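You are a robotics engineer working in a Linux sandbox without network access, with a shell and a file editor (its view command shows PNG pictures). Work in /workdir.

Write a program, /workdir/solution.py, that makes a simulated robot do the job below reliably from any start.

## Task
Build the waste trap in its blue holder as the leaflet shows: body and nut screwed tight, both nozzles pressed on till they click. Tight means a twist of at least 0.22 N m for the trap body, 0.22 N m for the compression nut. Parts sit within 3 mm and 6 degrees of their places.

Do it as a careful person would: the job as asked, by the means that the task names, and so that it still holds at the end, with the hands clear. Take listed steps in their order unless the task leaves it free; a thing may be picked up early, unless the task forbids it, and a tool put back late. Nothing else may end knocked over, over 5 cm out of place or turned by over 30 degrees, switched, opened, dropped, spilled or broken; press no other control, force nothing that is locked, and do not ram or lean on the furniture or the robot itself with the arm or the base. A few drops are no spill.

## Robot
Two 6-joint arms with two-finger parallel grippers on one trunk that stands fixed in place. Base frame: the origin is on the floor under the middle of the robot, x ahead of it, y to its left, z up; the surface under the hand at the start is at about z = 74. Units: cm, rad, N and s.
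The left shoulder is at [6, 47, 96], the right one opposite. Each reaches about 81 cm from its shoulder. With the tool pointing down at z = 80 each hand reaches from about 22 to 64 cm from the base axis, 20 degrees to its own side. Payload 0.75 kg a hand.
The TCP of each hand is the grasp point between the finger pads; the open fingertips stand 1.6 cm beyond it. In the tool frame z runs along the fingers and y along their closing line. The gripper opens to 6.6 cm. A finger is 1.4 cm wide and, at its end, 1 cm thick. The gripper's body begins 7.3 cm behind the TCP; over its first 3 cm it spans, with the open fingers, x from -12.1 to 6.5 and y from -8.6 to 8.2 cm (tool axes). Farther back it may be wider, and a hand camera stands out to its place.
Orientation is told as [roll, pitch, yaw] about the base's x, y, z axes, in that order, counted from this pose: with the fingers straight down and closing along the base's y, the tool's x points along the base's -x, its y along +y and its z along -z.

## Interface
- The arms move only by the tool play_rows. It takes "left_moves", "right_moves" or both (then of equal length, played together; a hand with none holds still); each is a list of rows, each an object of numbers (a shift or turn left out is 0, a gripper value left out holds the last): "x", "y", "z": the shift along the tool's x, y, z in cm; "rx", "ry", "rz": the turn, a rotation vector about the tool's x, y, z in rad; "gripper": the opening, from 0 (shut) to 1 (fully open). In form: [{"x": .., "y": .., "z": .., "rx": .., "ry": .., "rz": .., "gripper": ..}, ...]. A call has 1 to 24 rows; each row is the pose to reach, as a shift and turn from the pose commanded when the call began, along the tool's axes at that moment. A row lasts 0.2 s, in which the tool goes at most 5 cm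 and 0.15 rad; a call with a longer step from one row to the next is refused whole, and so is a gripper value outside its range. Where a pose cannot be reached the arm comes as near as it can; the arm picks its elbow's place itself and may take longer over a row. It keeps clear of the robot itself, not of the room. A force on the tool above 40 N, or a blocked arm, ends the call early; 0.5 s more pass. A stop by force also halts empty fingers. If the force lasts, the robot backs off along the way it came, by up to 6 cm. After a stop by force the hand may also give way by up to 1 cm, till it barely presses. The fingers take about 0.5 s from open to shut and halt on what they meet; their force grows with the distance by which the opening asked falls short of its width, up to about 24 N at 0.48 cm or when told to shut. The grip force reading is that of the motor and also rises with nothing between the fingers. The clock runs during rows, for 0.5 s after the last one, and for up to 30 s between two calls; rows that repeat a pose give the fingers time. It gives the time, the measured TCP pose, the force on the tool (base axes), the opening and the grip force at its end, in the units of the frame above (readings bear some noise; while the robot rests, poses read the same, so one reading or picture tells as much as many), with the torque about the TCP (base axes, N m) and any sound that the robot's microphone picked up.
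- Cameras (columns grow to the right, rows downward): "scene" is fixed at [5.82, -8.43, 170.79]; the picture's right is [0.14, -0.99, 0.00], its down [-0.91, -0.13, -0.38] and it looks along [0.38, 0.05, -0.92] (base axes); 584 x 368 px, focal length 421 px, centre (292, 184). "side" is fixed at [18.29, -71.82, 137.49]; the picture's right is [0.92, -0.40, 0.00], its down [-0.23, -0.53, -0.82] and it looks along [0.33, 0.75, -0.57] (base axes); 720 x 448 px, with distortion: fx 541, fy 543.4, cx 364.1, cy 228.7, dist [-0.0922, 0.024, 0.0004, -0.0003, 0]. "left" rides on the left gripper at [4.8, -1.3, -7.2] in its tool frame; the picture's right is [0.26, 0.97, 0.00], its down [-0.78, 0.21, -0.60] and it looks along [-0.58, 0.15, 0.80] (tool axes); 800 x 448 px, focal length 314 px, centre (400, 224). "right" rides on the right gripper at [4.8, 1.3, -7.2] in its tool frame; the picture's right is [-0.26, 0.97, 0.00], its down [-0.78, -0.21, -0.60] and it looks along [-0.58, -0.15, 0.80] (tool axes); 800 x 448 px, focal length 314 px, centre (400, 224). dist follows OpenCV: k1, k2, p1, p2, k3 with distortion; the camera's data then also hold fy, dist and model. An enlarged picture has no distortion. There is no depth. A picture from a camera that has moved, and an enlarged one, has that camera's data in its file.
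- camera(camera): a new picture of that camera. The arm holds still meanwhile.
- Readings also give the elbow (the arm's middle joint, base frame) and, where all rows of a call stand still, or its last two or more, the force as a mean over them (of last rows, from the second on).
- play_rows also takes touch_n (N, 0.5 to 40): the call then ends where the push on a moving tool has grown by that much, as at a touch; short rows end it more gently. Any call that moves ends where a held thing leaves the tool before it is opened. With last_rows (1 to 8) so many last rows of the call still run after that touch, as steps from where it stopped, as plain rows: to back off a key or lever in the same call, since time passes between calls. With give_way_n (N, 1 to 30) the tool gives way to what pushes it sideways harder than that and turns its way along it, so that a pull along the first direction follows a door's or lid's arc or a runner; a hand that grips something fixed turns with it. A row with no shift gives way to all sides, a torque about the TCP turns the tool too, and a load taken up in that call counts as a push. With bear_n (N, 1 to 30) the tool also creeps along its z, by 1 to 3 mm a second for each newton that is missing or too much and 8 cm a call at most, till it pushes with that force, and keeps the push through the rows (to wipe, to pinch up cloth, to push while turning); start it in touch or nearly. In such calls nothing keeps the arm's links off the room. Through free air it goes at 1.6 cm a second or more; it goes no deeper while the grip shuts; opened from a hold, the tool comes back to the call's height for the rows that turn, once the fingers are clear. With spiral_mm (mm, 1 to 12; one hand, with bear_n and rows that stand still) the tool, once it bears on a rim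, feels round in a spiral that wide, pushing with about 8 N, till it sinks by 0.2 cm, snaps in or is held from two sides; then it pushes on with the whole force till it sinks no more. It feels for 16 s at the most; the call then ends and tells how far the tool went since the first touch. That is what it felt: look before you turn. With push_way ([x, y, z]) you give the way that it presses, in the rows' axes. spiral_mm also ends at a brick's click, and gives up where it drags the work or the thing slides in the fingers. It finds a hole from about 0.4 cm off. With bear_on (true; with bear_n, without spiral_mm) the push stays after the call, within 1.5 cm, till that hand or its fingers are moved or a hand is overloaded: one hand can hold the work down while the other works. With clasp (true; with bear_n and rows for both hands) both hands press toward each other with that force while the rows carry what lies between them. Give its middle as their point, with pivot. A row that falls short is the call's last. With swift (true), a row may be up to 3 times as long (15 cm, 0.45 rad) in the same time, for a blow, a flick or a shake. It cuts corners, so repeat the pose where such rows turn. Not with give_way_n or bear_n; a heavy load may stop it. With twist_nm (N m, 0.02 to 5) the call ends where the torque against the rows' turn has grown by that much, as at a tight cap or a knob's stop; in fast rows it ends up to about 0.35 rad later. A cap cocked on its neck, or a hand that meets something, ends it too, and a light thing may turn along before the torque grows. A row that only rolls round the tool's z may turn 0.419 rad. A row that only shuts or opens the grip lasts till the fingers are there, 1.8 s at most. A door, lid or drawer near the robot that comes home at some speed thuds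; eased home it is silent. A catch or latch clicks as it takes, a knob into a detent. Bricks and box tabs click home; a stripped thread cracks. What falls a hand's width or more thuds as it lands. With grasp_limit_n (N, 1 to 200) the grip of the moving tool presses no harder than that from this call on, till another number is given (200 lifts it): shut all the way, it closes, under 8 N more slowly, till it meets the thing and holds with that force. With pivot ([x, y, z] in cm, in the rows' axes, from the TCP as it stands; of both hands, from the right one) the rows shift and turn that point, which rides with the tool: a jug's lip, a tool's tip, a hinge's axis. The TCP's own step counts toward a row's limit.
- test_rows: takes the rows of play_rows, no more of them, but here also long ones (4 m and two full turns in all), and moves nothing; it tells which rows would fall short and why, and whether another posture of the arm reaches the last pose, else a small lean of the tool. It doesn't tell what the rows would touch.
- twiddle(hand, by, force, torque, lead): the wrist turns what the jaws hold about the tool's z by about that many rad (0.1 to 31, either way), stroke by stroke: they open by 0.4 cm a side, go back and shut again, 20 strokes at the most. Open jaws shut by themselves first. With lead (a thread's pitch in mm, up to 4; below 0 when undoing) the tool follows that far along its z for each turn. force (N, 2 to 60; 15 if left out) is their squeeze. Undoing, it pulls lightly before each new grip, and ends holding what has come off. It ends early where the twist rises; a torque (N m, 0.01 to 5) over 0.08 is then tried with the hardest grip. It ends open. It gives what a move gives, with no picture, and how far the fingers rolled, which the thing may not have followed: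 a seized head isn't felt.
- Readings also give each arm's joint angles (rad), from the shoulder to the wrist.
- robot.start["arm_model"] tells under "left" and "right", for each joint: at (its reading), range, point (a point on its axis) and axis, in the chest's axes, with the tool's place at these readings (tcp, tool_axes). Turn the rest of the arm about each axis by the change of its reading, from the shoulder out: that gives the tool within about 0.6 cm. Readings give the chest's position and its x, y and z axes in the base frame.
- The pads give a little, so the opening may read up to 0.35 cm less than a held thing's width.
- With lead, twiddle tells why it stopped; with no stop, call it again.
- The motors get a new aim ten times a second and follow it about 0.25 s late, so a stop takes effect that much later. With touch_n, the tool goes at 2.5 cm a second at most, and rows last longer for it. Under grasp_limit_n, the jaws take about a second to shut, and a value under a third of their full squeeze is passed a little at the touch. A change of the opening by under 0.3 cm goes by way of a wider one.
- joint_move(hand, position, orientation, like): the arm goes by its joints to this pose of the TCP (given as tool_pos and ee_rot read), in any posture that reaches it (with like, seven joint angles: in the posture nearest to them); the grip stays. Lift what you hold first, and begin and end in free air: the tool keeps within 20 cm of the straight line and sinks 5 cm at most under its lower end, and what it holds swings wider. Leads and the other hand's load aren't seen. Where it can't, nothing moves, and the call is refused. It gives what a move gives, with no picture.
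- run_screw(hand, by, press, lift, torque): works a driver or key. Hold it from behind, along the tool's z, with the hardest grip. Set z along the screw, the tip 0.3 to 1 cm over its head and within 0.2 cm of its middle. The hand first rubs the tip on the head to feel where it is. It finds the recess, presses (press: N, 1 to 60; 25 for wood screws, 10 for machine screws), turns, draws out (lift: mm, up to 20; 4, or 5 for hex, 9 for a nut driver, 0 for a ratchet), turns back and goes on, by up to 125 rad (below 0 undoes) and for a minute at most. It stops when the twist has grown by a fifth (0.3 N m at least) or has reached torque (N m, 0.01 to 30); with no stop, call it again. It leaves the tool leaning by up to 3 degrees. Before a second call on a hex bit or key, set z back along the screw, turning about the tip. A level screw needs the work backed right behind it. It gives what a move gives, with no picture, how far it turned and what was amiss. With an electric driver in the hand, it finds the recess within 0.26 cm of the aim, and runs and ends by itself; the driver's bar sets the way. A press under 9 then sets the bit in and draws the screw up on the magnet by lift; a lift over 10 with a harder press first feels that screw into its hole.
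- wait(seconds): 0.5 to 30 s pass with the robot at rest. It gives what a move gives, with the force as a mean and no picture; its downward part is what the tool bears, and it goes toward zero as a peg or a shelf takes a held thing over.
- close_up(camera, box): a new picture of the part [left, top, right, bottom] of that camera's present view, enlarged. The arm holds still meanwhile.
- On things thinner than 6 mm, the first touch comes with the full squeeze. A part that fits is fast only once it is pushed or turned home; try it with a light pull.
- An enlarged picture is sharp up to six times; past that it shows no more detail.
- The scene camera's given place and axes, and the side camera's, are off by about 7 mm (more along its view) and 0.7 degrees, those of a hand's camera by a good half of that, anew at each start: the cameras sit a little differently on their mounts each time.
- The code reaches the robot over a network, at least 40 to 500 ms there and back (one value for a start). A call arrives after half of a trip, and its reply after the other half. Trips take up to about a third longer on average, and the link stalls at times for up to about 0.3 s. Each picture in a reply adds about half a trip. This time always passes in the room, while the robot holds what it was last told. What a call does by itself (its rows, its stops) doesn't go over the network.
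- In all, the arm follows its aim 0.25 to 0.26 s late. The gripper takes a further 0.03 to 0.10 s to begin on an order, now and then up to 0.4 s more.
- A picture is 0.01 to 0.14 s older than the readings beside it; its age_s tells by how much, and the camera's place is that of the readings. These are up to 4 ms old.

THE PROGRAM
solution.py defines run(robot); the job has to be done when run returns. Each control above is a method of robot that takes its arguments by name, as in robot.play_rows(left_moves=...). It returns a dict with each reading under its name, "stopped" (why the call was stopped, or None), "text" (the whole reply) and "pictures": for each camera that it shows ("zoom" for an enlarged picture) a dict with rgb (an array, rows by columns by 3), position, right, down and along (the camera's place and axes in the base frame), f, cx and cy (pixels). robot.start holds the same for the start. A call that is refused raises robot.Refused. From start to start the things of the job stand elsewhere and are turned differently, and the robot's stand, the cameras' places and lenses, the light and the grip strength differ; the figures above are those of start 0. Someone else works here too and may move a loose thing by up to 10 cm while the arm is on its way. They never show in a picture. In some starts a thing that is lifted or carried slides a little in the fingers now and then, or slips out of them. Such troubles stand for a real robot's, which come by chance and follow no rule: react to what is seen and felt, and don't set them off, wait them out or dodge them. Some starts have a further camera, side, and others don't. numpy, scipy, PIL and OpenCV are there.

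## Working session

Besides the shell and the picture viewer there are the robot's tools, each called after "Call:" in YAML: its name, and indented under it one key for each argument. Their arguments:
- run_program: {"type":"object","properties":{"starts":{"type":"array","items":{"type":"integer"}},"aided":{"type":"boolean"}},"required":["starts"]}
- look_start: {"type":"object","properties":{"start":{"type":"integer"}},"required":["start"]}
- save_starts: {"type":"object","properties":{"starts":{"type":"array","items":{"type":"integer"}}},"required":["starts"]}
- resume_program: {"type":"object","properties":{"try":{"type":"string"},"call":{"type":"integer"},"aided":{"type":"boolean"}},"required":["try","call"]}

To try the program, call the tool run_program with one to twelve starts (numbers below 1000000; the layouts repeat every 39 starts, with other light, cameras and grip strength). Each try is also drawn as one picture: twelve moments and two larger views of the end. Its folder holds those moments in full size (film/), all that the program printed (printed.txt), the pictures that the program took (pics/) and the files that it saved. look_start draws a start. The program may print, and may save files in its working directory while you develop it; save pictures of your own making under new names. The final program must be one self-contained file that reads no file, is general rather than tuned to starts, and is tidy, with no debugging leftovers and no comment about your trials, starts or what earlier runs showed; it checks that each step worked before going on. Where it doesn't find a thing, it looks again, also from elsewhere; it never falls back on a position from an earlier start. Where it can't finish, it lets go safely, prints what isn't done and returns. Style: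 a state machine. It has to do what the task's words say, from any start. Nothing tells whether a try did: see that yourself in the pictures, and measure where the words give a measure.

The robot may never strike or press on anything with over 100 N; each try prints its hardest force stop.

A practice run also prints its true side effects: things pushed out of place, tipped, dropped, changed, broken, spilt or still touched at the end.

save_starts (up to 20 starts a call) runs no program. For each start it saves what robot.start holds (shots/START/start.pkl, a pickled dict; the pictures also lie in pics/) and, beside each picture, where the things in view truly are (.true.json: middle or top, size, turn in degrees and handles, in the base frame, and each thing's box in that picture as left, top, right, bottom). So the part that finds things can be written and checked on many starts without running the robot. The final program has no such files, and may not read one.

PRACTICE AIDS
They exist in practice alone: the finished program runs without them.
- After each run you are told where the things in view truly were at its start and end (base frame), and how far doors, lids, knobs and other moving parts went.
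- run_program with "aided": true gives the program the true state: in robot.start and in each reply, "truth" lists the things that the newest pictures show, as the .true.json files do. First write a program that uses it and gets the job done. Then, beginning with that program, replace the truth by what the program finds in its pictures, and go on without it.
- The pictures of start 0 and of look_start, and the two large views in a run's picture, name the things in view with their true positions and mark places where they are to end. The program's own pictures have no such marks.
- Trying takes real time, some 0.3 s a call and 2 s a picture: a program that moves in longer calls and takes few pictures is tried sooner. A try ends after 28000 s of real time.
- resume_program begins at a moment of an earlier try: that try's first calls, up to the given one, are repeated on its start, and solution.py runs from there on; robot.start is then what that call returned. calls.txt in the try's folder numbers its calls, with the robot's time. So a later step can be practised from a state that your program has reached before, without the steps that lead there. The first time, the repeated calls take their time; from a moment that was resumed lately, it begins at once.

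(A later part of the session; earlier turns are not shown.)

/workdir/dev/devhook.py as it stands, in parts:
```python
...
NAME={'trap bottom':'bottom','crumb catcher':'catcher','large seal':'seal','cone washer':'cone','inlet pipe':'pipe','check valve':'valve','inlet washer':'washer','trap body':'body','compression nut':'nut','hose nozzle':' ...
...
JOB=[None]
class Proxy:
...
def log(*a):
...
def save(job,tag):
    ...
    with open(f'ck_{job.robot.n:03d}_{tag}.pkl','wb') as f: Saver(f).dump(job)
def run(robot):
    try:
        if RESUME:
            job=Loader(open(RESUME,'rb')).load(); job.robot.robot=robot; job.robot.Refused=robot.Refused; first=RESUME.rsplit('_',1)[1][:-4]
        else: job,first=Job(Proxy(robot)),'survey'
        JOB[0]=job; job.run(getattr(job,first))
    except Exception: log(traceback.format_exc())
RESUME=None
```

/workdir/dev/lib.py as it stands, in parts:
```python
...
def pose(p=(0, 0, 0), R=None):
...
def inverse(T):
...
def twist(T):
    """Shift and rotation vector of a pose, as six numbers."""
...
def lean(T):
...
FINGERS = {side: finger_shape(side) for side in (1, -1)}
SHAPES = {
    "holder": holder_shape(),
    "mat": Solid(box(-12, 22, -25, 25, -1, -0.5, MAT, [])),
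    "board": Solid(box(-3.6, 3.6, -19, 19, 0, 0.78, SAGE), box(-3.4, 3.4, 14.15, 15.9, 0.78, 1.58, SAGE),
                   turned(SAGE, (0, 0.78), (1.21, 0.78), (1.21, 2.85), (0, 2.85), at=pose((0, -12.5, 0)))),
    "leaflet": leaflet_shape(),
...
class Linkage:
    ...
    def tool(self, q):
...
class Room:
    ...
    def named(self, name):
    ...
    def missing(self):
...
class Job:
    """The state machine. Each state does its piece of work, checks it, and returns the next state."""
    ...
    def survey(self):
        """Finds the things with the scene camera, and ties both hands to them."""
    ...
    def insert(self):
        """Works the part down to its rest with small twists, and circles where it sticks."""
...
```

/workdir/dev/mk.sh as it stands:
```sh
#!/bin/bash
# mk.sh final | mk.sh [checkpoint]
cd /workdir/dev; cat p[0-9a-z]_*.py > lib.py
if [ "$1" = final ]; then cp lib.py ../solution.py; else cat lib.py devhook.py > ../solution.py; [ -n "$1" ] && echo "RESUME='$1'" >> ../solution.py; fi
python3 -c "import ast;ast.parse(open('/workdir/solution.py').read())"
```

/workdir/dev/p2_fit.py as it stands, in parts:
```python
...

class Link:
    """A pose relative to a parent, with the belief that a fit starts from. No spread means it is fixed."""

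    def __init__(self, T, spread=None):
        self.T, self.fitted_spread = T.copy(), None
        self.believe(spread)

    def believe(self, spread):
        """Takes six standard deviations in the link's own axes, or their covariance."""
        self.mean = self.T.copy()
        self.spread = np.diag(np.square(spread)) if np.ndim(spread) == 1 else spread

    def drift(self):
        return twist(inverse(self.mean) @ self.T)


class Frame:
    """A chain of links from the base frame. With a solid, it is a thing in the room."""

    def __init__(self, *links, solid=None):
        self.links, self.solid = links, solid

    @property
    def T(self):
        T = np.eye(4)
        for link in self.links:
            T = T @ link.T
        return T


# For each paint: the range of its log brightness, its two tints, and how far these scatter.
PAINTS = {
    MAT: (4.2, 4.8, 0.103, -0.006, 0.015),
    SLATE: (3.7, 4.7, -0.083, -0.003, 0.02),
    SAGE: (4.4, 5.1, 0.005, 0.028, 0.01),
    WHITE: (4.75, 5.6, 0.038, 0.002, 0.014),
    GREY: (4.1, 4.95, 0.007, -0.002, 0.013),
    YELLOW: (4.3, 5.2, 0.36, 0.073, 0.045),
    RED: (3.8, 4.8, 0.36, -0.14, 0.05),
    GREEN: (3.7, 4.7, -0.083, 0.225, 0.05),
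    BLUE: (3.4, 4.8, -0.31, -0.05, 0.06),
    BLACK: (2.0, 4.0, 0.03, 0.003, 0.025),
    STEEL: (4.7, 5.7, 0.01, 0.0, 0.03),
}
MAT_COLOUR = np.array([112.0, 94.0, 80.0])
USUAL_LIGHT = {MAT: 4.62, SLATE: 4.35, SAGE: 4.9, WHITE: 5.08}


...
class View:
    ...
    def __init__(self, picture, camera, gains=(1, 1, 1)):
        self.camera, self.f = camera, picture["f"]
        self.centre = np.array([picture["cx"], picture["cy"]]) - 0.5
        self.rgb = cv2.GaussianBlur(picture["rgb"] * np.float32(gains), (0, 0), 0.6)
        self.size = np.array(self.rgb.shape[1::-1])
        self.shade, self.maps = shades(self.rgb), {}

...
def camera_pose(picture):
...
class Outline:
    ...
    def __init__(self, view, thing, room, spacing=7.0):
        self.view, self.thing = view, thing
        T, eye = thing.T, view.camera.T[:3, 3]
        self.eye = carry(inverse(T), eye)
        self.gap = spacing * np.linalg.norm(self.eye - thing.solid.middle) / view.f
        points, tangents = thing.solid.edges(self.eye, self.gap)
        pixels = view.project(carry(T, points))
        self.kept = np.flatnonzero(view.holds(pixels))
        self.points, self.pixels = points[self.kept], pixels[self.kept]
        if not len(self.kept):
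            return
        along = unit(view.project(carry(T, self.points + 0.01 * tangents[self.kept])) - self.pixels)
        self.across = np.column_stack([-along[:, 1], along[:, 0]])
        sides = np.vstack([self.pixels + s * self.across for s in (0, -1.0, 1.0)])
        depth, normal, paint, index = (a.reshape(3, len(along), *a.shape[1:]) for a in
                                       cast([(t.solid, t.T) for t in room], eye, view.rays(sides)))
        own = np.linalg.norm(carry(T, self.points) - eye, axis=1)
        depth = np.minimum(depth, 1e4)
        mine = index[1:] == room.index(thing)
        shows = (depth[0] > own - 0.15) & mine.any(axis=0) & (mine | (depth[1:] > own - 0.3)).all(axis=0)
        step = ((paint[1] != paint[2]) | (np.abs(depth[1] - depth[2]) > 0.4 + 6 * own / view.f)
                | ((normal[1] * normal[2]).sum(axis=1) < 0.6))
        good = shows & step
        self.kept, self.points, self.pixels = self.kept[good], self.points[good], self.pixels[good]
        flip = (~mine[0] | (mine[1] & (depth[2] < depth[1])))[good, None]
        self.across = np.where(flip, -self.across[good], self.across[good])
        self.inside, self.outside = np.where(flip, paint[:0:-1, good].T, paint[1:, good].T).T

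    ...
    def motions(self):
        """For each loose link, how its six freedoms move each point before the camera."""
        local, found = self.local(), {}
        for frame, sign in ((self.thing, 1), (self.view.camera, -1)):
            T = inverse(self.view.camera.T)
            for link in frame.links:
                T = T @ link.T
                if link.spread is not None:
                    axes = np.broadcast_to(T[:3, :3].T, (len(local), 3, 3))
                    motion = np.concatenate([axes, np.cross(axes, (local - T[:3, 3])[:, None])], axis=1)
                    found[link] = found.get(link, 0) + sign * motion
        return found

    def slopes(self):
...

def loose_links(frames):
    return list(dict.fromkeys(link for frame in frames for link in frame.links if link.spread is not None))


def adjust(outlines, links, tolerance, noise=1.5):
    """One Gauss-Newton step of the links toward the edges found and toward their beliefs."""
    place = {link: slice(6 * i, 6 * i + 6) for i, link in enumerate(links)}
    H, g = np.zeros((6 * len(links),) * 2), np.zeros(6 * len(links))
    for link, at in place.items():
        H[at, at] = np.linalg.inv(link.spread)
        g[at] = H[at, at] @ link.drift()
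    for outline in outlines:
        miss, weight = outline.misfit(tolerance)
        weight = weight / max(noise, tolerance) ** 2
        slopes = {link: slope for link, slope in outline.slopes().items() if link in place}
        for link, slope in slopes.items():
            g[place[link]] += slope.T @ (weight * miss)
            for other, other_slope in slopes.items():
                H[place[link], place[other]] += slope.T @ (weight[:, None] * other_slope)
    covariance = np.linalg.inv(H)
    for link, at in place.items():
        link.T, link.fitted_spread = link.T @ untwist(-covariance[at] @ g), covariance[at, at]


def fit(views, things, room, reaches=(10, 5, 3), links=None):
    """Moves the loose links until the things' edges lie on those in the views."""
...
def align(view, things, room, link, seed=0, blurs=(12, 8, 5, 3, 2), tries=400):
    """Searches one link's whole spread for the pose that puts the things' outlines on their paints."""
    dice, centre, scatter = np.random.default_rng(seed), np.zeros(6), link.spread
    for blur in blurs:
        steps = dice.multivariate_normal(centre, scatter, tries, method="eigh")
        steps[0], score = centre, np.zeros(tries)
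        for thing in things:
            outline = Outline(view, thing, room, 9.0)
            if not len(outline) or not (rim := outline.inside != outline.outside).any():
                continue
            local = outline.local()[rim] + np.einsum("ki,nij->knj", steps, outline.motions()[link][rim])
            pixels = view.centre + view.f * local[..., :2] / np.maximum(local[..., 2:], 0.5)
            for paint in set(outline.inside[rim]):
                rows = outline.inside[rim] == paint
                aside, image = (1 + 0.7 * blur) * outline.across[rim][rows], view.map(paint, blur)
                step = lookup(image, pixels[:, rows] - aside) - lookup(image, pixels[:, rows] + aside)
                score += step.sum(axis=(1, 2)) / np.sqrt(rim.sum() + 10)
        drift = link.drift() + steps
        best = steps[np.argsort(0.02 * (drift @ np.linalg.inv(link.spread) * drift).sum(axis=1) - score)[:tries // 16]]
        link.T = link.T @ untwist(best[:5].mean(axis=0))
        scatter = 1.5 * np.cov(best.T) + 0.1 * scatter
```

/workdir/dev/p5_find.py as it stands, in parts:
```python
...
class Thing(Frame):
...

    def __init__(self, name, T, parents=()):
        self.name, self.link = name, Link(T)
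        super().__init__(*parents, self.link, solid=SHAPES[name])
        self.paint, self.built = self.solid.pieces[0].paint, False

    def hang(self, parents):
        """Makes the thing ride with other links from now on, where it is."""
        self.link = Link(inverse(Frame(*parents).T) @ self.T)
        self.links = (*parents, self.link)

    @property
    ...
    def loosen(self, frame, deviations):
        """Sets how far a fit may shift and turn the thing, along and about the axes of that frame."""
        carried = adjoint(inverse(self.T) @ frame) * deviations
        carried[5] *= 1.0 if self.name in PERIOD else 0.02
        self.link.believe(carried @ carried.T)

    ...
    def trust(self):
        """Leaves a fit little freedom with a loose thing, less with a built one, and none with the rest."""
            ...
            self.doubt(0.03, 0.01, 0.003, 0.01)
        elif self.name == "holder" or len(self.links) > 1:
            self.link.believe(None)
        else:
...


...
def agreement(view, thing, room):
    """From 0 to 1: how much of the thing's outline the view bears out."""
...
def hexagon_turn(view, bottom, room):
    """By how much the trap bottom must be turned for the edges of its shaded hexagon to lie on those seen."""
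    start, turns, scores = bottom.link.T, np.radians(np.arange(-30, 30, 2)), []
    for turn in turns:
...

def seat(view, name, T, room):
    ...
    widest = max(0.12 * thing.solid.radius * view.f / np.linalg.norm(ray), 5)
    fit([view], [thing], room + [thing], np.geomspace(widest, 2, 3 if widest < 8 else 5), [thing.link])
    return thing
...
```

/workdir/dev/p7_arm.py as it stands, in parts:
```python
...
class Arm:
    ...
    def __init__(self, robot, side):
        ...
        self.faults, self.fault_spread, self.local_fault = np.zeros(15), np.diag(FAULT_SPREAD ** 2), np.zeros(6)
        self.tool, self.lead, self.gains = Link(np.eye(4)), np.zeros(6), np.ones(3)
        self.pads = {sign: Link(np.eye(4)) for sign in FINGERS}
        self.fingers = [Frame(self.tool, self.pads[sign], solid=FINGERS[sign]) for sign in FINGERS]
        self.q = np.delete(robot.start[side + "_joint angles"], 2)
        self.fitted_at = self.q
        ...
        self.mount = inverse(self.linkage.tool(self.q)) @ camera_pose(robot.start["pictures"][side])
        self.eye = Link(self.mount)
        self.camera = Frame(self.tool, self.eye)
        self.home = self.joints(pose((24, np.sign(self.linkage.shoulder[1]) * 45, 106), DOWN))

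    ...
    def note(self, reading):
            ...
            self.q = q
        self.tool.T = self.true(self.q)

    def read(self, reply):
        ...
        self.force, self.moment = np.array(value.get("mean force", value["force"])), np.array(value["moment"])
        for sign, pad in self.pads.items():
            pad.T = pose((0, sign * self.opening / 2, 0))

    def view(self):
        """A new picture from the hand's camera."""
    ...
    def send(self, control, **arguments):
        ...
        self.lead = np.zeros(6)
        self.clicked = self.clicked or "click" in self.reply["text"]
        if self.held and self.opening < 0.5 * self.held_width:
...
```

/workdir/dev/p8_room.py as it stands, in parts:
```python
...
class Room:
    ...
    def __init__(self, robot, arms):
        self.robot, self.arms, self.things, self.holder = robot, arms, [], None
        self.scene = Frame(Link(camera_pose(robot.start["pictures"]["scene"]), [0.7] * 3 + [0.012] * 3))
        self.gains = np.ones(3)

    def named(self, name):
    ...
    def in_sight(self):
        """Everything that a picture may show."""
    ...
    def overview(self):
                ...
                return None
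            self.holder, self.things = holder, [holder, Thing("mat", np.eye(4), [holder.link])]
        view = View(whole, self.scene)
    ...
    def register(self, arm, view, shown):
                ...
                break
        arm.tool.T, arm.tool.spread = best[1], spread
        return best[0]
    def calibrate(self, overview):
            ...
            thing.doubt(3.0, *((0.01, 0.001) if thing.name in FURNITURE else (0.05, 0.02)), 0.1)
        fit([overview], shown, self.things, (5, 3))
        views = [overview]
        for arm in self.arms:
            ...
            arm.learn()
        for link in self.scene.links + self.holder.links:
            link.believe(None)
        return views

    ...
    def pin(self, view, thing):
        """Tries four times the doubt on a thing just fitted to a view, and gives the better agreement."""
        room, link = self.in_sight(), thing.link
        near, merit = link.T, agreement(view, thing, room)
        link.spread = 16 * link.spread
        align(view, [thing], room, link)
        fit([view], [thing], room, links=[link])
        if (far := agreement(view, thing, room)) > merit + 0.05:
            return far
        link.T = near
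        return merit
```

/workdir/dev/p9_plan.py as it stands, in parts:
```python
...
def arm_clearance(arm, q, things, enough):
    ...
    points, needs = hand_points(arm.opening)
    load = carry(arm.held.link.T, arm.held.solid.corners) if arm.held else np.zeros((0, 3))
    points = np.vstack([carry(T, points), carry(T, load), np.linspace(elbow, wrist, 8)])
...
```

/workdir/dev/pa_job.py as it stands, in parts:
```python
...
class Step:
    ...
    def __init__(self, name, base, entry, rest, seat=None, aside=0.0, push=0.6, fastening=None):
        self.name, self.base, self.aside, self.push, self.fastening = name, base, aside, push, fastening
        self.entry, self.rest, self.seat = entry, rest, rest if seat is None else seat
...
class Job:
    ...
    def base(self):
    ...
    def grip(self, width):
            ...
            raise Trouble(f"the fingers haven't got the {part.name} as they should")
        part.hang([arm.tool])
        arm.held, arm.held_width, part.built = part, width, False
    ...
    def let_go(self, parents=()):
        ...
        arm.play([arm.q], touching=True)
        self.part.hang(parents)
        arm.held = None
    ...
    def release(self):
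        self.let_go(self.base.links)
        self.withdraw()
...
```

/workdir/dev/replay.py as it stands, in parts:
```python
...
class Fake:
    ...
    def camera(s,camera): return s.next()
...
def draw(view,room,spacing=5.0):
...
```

```bash
cd /workdir/dev; mkdir -p bak/a; cp p*_*.py devhook.py bak/a/; python3 - <<'E'
import re
def sub(f,*pairs):
    s=open(f).read()
    for a,b in zip(pairs[::2],pairs[1::2]):
        assert a in s,(f,a)
        s=s.replace(a,b)
    open(f,'w').write(s)
open('ed.py','w').write('''def sub(f,*pairs):
    f='/workdir/dev/'+f; s=open(f).read()
    for a,b in zip(pairs[::2],pairs[1::2]):
        assert a in s,(f,a)
        s=s.replace(a,b)
    open(f,'w').write(s)
''')
s=open('p2_fit.py').read()
a=s.index('class Link:'); b=s.index('# For each paint:')
s=s[:a]+'''class Frame:
    """A pose on a parent frame, or in the base frame. With a solid, it is a thing in the room.

    Its spread tells how far a fit may move it from its mean. With no spread it is fixed."""

    def __init__(self, local, parent=None, solid=None):
        self.local, self.parent, self.solid, self.fitted_spread = local, parent, solid, None
        self.believe(None)

    @property
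    def T(self):
        return self.parent.T @ self.local if self.parent else self.local

    def chain(self):
        return self.parent.chain() + [self] if self.parent else [self]

    def hang(self, parent):
        """Makes the frame ride on another one from now on, where it is."""
        self.local, self.parent = inverse(parent.T) @ self.T if parent else self.T, parent
        self.believe(None)

    def believe(self, spread):
        """Takes six standard deviations in the frame's own axes, or their covariance."""
        self.mean = self.local
        self.spread = np.diag(np.square(spread)) if np.ndim(spread) == 1 else spread

    def drift(self):
        return twist(inverse(self.mean) @ self.local)


'''+s[b:]
open('p2_fit.py','w').write(s)
sub('p2_fit.py',
'''        """For each loose link, how its six freedoms move each point before the camera."""
        local, found = self.local(), {}
        for frame, sign in ((self.thing, 1), (self.view.camera, -1)):
            T = inverse(self.view.camera.T)
            for link in frame.links:
                T = T @ link.T
                if link.spread is not None:
                    axes = np.broadcast_to(T[:3, :3].T, (len(local), 3, 3))
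                    motion = np.concatenate([axes, np.cross(axes, (local - T[:3, 3])[:, None])], axis=1)
                    found[link] = found.get(link, 0) + sign * motion
        return found
''','''        """For each loose frame, how its six freedoms move each point before the camera."""
        local, found = self.local(), {}
        for end, sign in ((self.thing, 1), (self.view.camera, -1)):
            for frame in loose_frames([end]):
                T = inverse(self.view.camera.T) @ frame.T
                axes = np.broadcast_to(T[:3, :3].T, (len(local), 3, 3))
                motion = np.concatenate([axes, np.cross(axes, (local - T[:3, 3])[:, None])], axis=1)
                found[frame] = found.get(frame, 0) + sign * motion
        return found
''',
'''def loose_links(frames):
    return list(dict.fromkeys(link for frame in frames for link in frame.links if link.spread is not None))
''','''def loose_frames(ends):
    return list(dict.fromkeys(frame for end in ends for frame in end.chain() if frame.spread is not None))
''',
'link.T, link.fitted_spread = link.T @','link.local, link.fitted_spread = link.local @',
'link.T = link.T @','link.local = link.local @','loose_links','loose_frames')
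s=open('p2_fit.py').read(); s=re.sub(r'\blinks\b','frames',s); s=re.sub(r'\blink\b','frame',s); open('p2_fit.py','w').write(s)
sub('p5_find.py',
'''    def __init__(self, name, T, parents=()):
        self.name, self.link = name, Link(T)
        super().__init__(*parents, self.link, solid=SHAPES[name])
        self.paint, self.built = self.solid.pieces[0].paint, False

    def hang(self, parents):
        """Makes the thing ride with other links from now on, where it is."""
        self.link = Link(inverse(Frame(*parents).T) @ self.T)
        self.links = (*parents, self.link)
''','''    def __init__(self, name, local, parent=None):
        super().__init__(local, parent, SHAPES[name])
        self.name, self.paint, self.built = name, self.solid.pieces[0].paint, False
''','self.link.believe','self.believe','len(self.links) > 1','self.parent','bottom.link.T','bottom.local','[thing.link]','[thing]')
sub('p7_arm.py',
'''        self.tool, self.lead, self.gains = Link(np.eye(4)), np.zeros(6), np.ones(3)
        self.pads = {sign: Link(np.eye(4)) for sign in FINGERS}
        self.fingers = [Frame(self.tool, self.pads[sign], solid=FINGERS[sign]) for sign in FINGERS]
''','''        self.tool, self.lead, self.gains = Frame(np.eye(4)), np.zeros(6), np.ones(3)
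        self.fingers = [Frame(np.eye(4), self.tool, solid) for solid in FINGERS.values()]
''','''        self.eye = Link(self.mount)
        self.camera = Frame(self.tool, self.eye)
''','''        self.camera = Frame(self.mount, self.tool)
''','self.tool.T = ','self.tool.local = ','''        for sign, pad in self.pads.items():
            pad.T = pose((0, sign * self.opening / 2, 0))''','''        for sign, finger in zip(FINGERS, self.fingers):
            finger.local = pose((0, sign * self.opening / 2, 0))''','self.eye','self.camera',
'''self.clicked or "click" in self.reply["text"]''','''self.clicked or any(sound in self.reply["text"] for sound in ("click", "snap"))''')
sub('p8_room.py',
'''        self.scene = Frame(Link(camera_pose(robot.start["pictures"]["scene"]), [0.7] * 3 + [0.012] * 3))
        self.gains = np.ones(3)
''','''        self.scene, self.gains = Frame(camera_pose(robot.start["pictures"]["scene"])), np.ones(3)
''','[holder.link]','holder','links=','frames=','arm.tool.T, arm.tool.spread = best','arm.tool.local, arm.tool.spread = best',
'''        fit([overview], shown, self.things, (5, 3))
''','''        self.scene.believe([0.7] * 3 + [0.012] * 3)
        fit([overview], shown, self.things, (5, 3))
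''','''        for link in self.scene.links + self.holder.links:
            link.believe(None)
''','''        self.scene.believe(None)
        self.holder.believe(None)
''','''        room, link = self.in_sight(), thing.link
        near, merit = link.T, agreement(view, thing, room)
        link.spread = 16 * link.spread
        align(view, [thing], room, link)
        fit([view], [thing], room, frames=[link])''','''        room = self.in_sight()
        near, merit = thing.local, agreement(view, thing, room)
        thing.spread = 16 * thing.spread
        align(view, [thing], room, thing)
        fit([view], [thing], room, frames=[thing])''','link.T = near','thing.local = near')
sub('p9_plan.py','arm.held.link.T','arm.held.local')
sub('pa_job.py','.link.T','.local','part.hang([arm.tool])','part.hang(arm.tool)','parents=()','parent=None','hang(parents)','hang(parent)','self.base.links','self.base')
sub('devhook.py','.link.T','.local')
E
grep -n "link\b\|links\b\|Link\b" p*_*.py devhook.py | grep -v -i linkage; cat replay.py | head -60; cat plantest.py
```

```text
import sys,json,glob,pickle,time; sys.path.insert(0,'/workdir/dev')
from lib import *
np.set_printoptions(precision=2,suppress=True,linewidth=200)
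def picture(g):
    p=json.load(open(g[:-3]+'json')); p['rgb']=cv2.imread(g)[:,:,::-1].copy(); return p
class Fake:
    def __init__(s,d):
        s.files=[f for f in sorted(glob.glob(f'/workdir/runs/{d}/pics/*.png')) if not f.rsplit('/',1)[1].startswith('000')]
        n=int(d.split('start')[1]); s.start=pickle.load(open(f'/workdir/shots/{n}/start.pkl','rb'))
    def next(s):
        f=s.files.pop(0); return {'pictures':{f.rsplit('_',1)[1][:-4]:picture(f)}}
    def camera(s,camera): return s.next()
    def close_up(s,**k): return s.next()
def draw(view,room,spacing=5.0):
    im=np.clip(view.rgb[:,:,::-1],0,255).astype(np.uint8).copy()
    for t in room:
        for p in Outline(view,t,room,spacing).pixels:
            q=p.round().astype(int); im[q[1],q[0]]=(0,255,255) if hasattr(t,'name') else (255,0,255)
    return im
def surveyed(d):
    r=Fake(d); job=Job(r); room=job.room; v=room.overview(); room.revise(v)
    for arm,f in zip(job.arms,r.files): arm.note(camera_pose(picture(f))@inverse(arm.mount))
    return job,v
_reg=Room.register
def reg(self,arm,view,shown):
    t=time.time(); m=_reg(self,arm,view,shown); print(f'  register {m:.2f} {time.time()-t:.1f}s',end=' '); return m
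Room.register=reg
if __name__=='__main__':
    ims=[]
    for d in sys.argv[1:]:
        job,v=surveyed(d); room=job.room; views=room.calibrate(v)
        for arm,v in zip(job.arms,views[1:]):
            print(d,arm.side,arm.gains,arm.faults[3:6],np.array([agreement(v,t,room.in_sight()) for t in room.things]).round(1)); ims.append(draw(v,room.in_sight()))
    cv2.imwrite('/tmp/m.png',np.vstack([np.hstack(ims[i:i+2]) for i in range(0,len(ims),2)]))
import sys,json,glob,pickle,time; sys.path.insert(0,'/workdir/dev')
from lib import *
np.set_printoptions(precision=1,suppress=True,linewidth=200)
NAME={'trap bottom':'bottom','crumb catcher':'catcher','large seal':'seal','cone washer':'cone','inlet pipe':'pipe','check valve':'valve','inlet washer':'washer','trap body':'body','compression nut':'nut','hose nozzle':'nozzle'}
class R: pass
def make(s):
    d={}
    for f in sorted(glob.glob(f'/workdir/shots/{s}/pics/*.true.json')):
        for u in json.load(open(f))['things']:
            if not any(np.allclose(u['centre'],v['centre']) for v in d.get(u['name'],[])): d.setdefault(u['name'],[]).append(u)
    hub=min(d['white jet'],key=lambda t:t['centre'][1])['centre']; H=np.array([hub[0]+7.8,hub[1]-33.4,74])
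    r=R(); r.start=pickle.load(open(f'/workdir/shots/{s}/start.pkl','rb')); job=Job(r); room=job.room
    room.holder=Thing('holder',pose(H)); room.things=[room.holder,Thing('mat',np.eye(4),[room.holder.link])]
    seal=d['large seal'][0]; Rb=rot_z(np.radians(seal['yaw']+90))
    room.things+=[Thing('board',pose(np.r_[seal['centre'][:2],74]-Rb@[0,15,0],Rb)),Thing('leaflet',pose(H+[27,0,0]))]
    for n,k in NAME.items():
        for u in d.get(n,[]):
            Rr=rot_z(np.radians(u['yaw']))
            if u['tilt']>45: Rr=Rr@rot_x(np.radians(u['tilt']))
            room.things.append(Thing(k,pose(np.array(u['centre'])-Rr@SHAPES[k].middle,Rr)))
    return job
def through(job):
    out=''
    while job.steps:
        if not job.room.loose(job.step.name): job.room.things.append(Thing(job.step.name,pose(job.room.holder.T[:3,3]+[-9,15,0]))); out+='(unseen)'
        job.study=lambda b:None; t0=time.time()
        try: job.choose()
        except Trouble as e: out+=f' !!{job.step.name} NO PLAN'; job.part=job.room.loose(job.step.name)[0]; job.way=Transfer(0,goal=job.place(job.step.seat,np.pi/2))
        else:
            w=job.way; out+=f" {job.step.name[:3]}{'>' if w.detour else ''}{w.arm.side[0]}{np.degrees(np.arccos(-w.hold.T[2,2])):.0f}"+(f'({w.score:.1f})' if w.score<-1 else '')+(f'[{time.time()-t0:.0f}s]' if time.time()-t0>6 else '')
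        p=job.part
        if job.way.detour: p.link.T=job.way.goal if lean(job.way.goal)>.5 else resting(p.name,job.way.goal[:3,3],np.eye(3)); job.detours+=1; continue
        p.link.T=job.place(job.step.seat,-np.pi/2 if p.name=='body' else heading(job.way.goal)); p.hang(job.base.links); p.built=True; job.steps.pop(0); job.detours=0
    return out
if __name__=='__main__':
    for s in map(int,sys.argv[1:]): print(s,through(make(s)),flush=True)
```

```bash
cd /workdir/dev; python3 - <<'E'
from ed import sub
sub('devhook.py','''def run(robot):
    try:
''','''def compare(job):
    for u in job.robot.truth or ():
        if u['name'] in NAME:
            ts=job.room.named(NAME[u['name']])
            if not ts: log('  MISSING',u['name'],u['centre']); continue
            t=min(ts,key=lambda t:np.linalg.norm(t.middle-u['centre'])); e=t.middle-u['centre']; dl=np.degrees(lean(t.T))-u['tilt']
            log('  '+('BAD' if np.linalg.norm(e)>1.0 or abs(dl)>20 else '.'),t.name,e.round(1),f'lean {np.degrees(lean(t.T)):.0f} true {u["tilt"]}')
def surveyed(robot):
    job=JOB[0]=Job(Proxy(robot)); job.robot.truth=None; seen={}
    class Merge(Proxy):
        pass
    old=job.room.calibrate
    def cal(view):
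        views=old(view); [draw(v,job.room.in_sight(),f'cal{i}') for i,v in enumerate(views)]; return views
    job.room.calibrate=cal
    job.survey(); del job.room.calibrate; job.robot.truth=robot.camera(camera='scene').get('truth'); compare(job); log('missing',job.room.missing()); save(job,'choose')
def run(robot):
    try:
        if RESUME=='survey': return surveyed(robot)
''')
sub('devhook.py','''    class Merge(Proxy):
        pass
''','')
E
bash mk.sh survey; python3 - <<'E'
import sys; sys.path.insert(0,'/workdir/dev')
E
timeout 300 python3 replay.py 022_start18
```

```text
  register 0.58 1.5s   register 0.60 1.5s 022_start18 left [0.83 0.82 0.81] [-0.04  0.01 -0.03] [0.5 0.  0.4 0.5 0.6 0.6 0.5 0.1 0.5 0.  0.5 0.6 0.  0.6 0.5 0. ]
022_start18 right [0.81 0.76 0.73] [-0.    0.01  0.03] [0.5 0.  0.3 0.7 0.6 0.4 0.  0.1 0.5 0.4 0.4 0.5 0.6 0.4 0.5 0.6]
```

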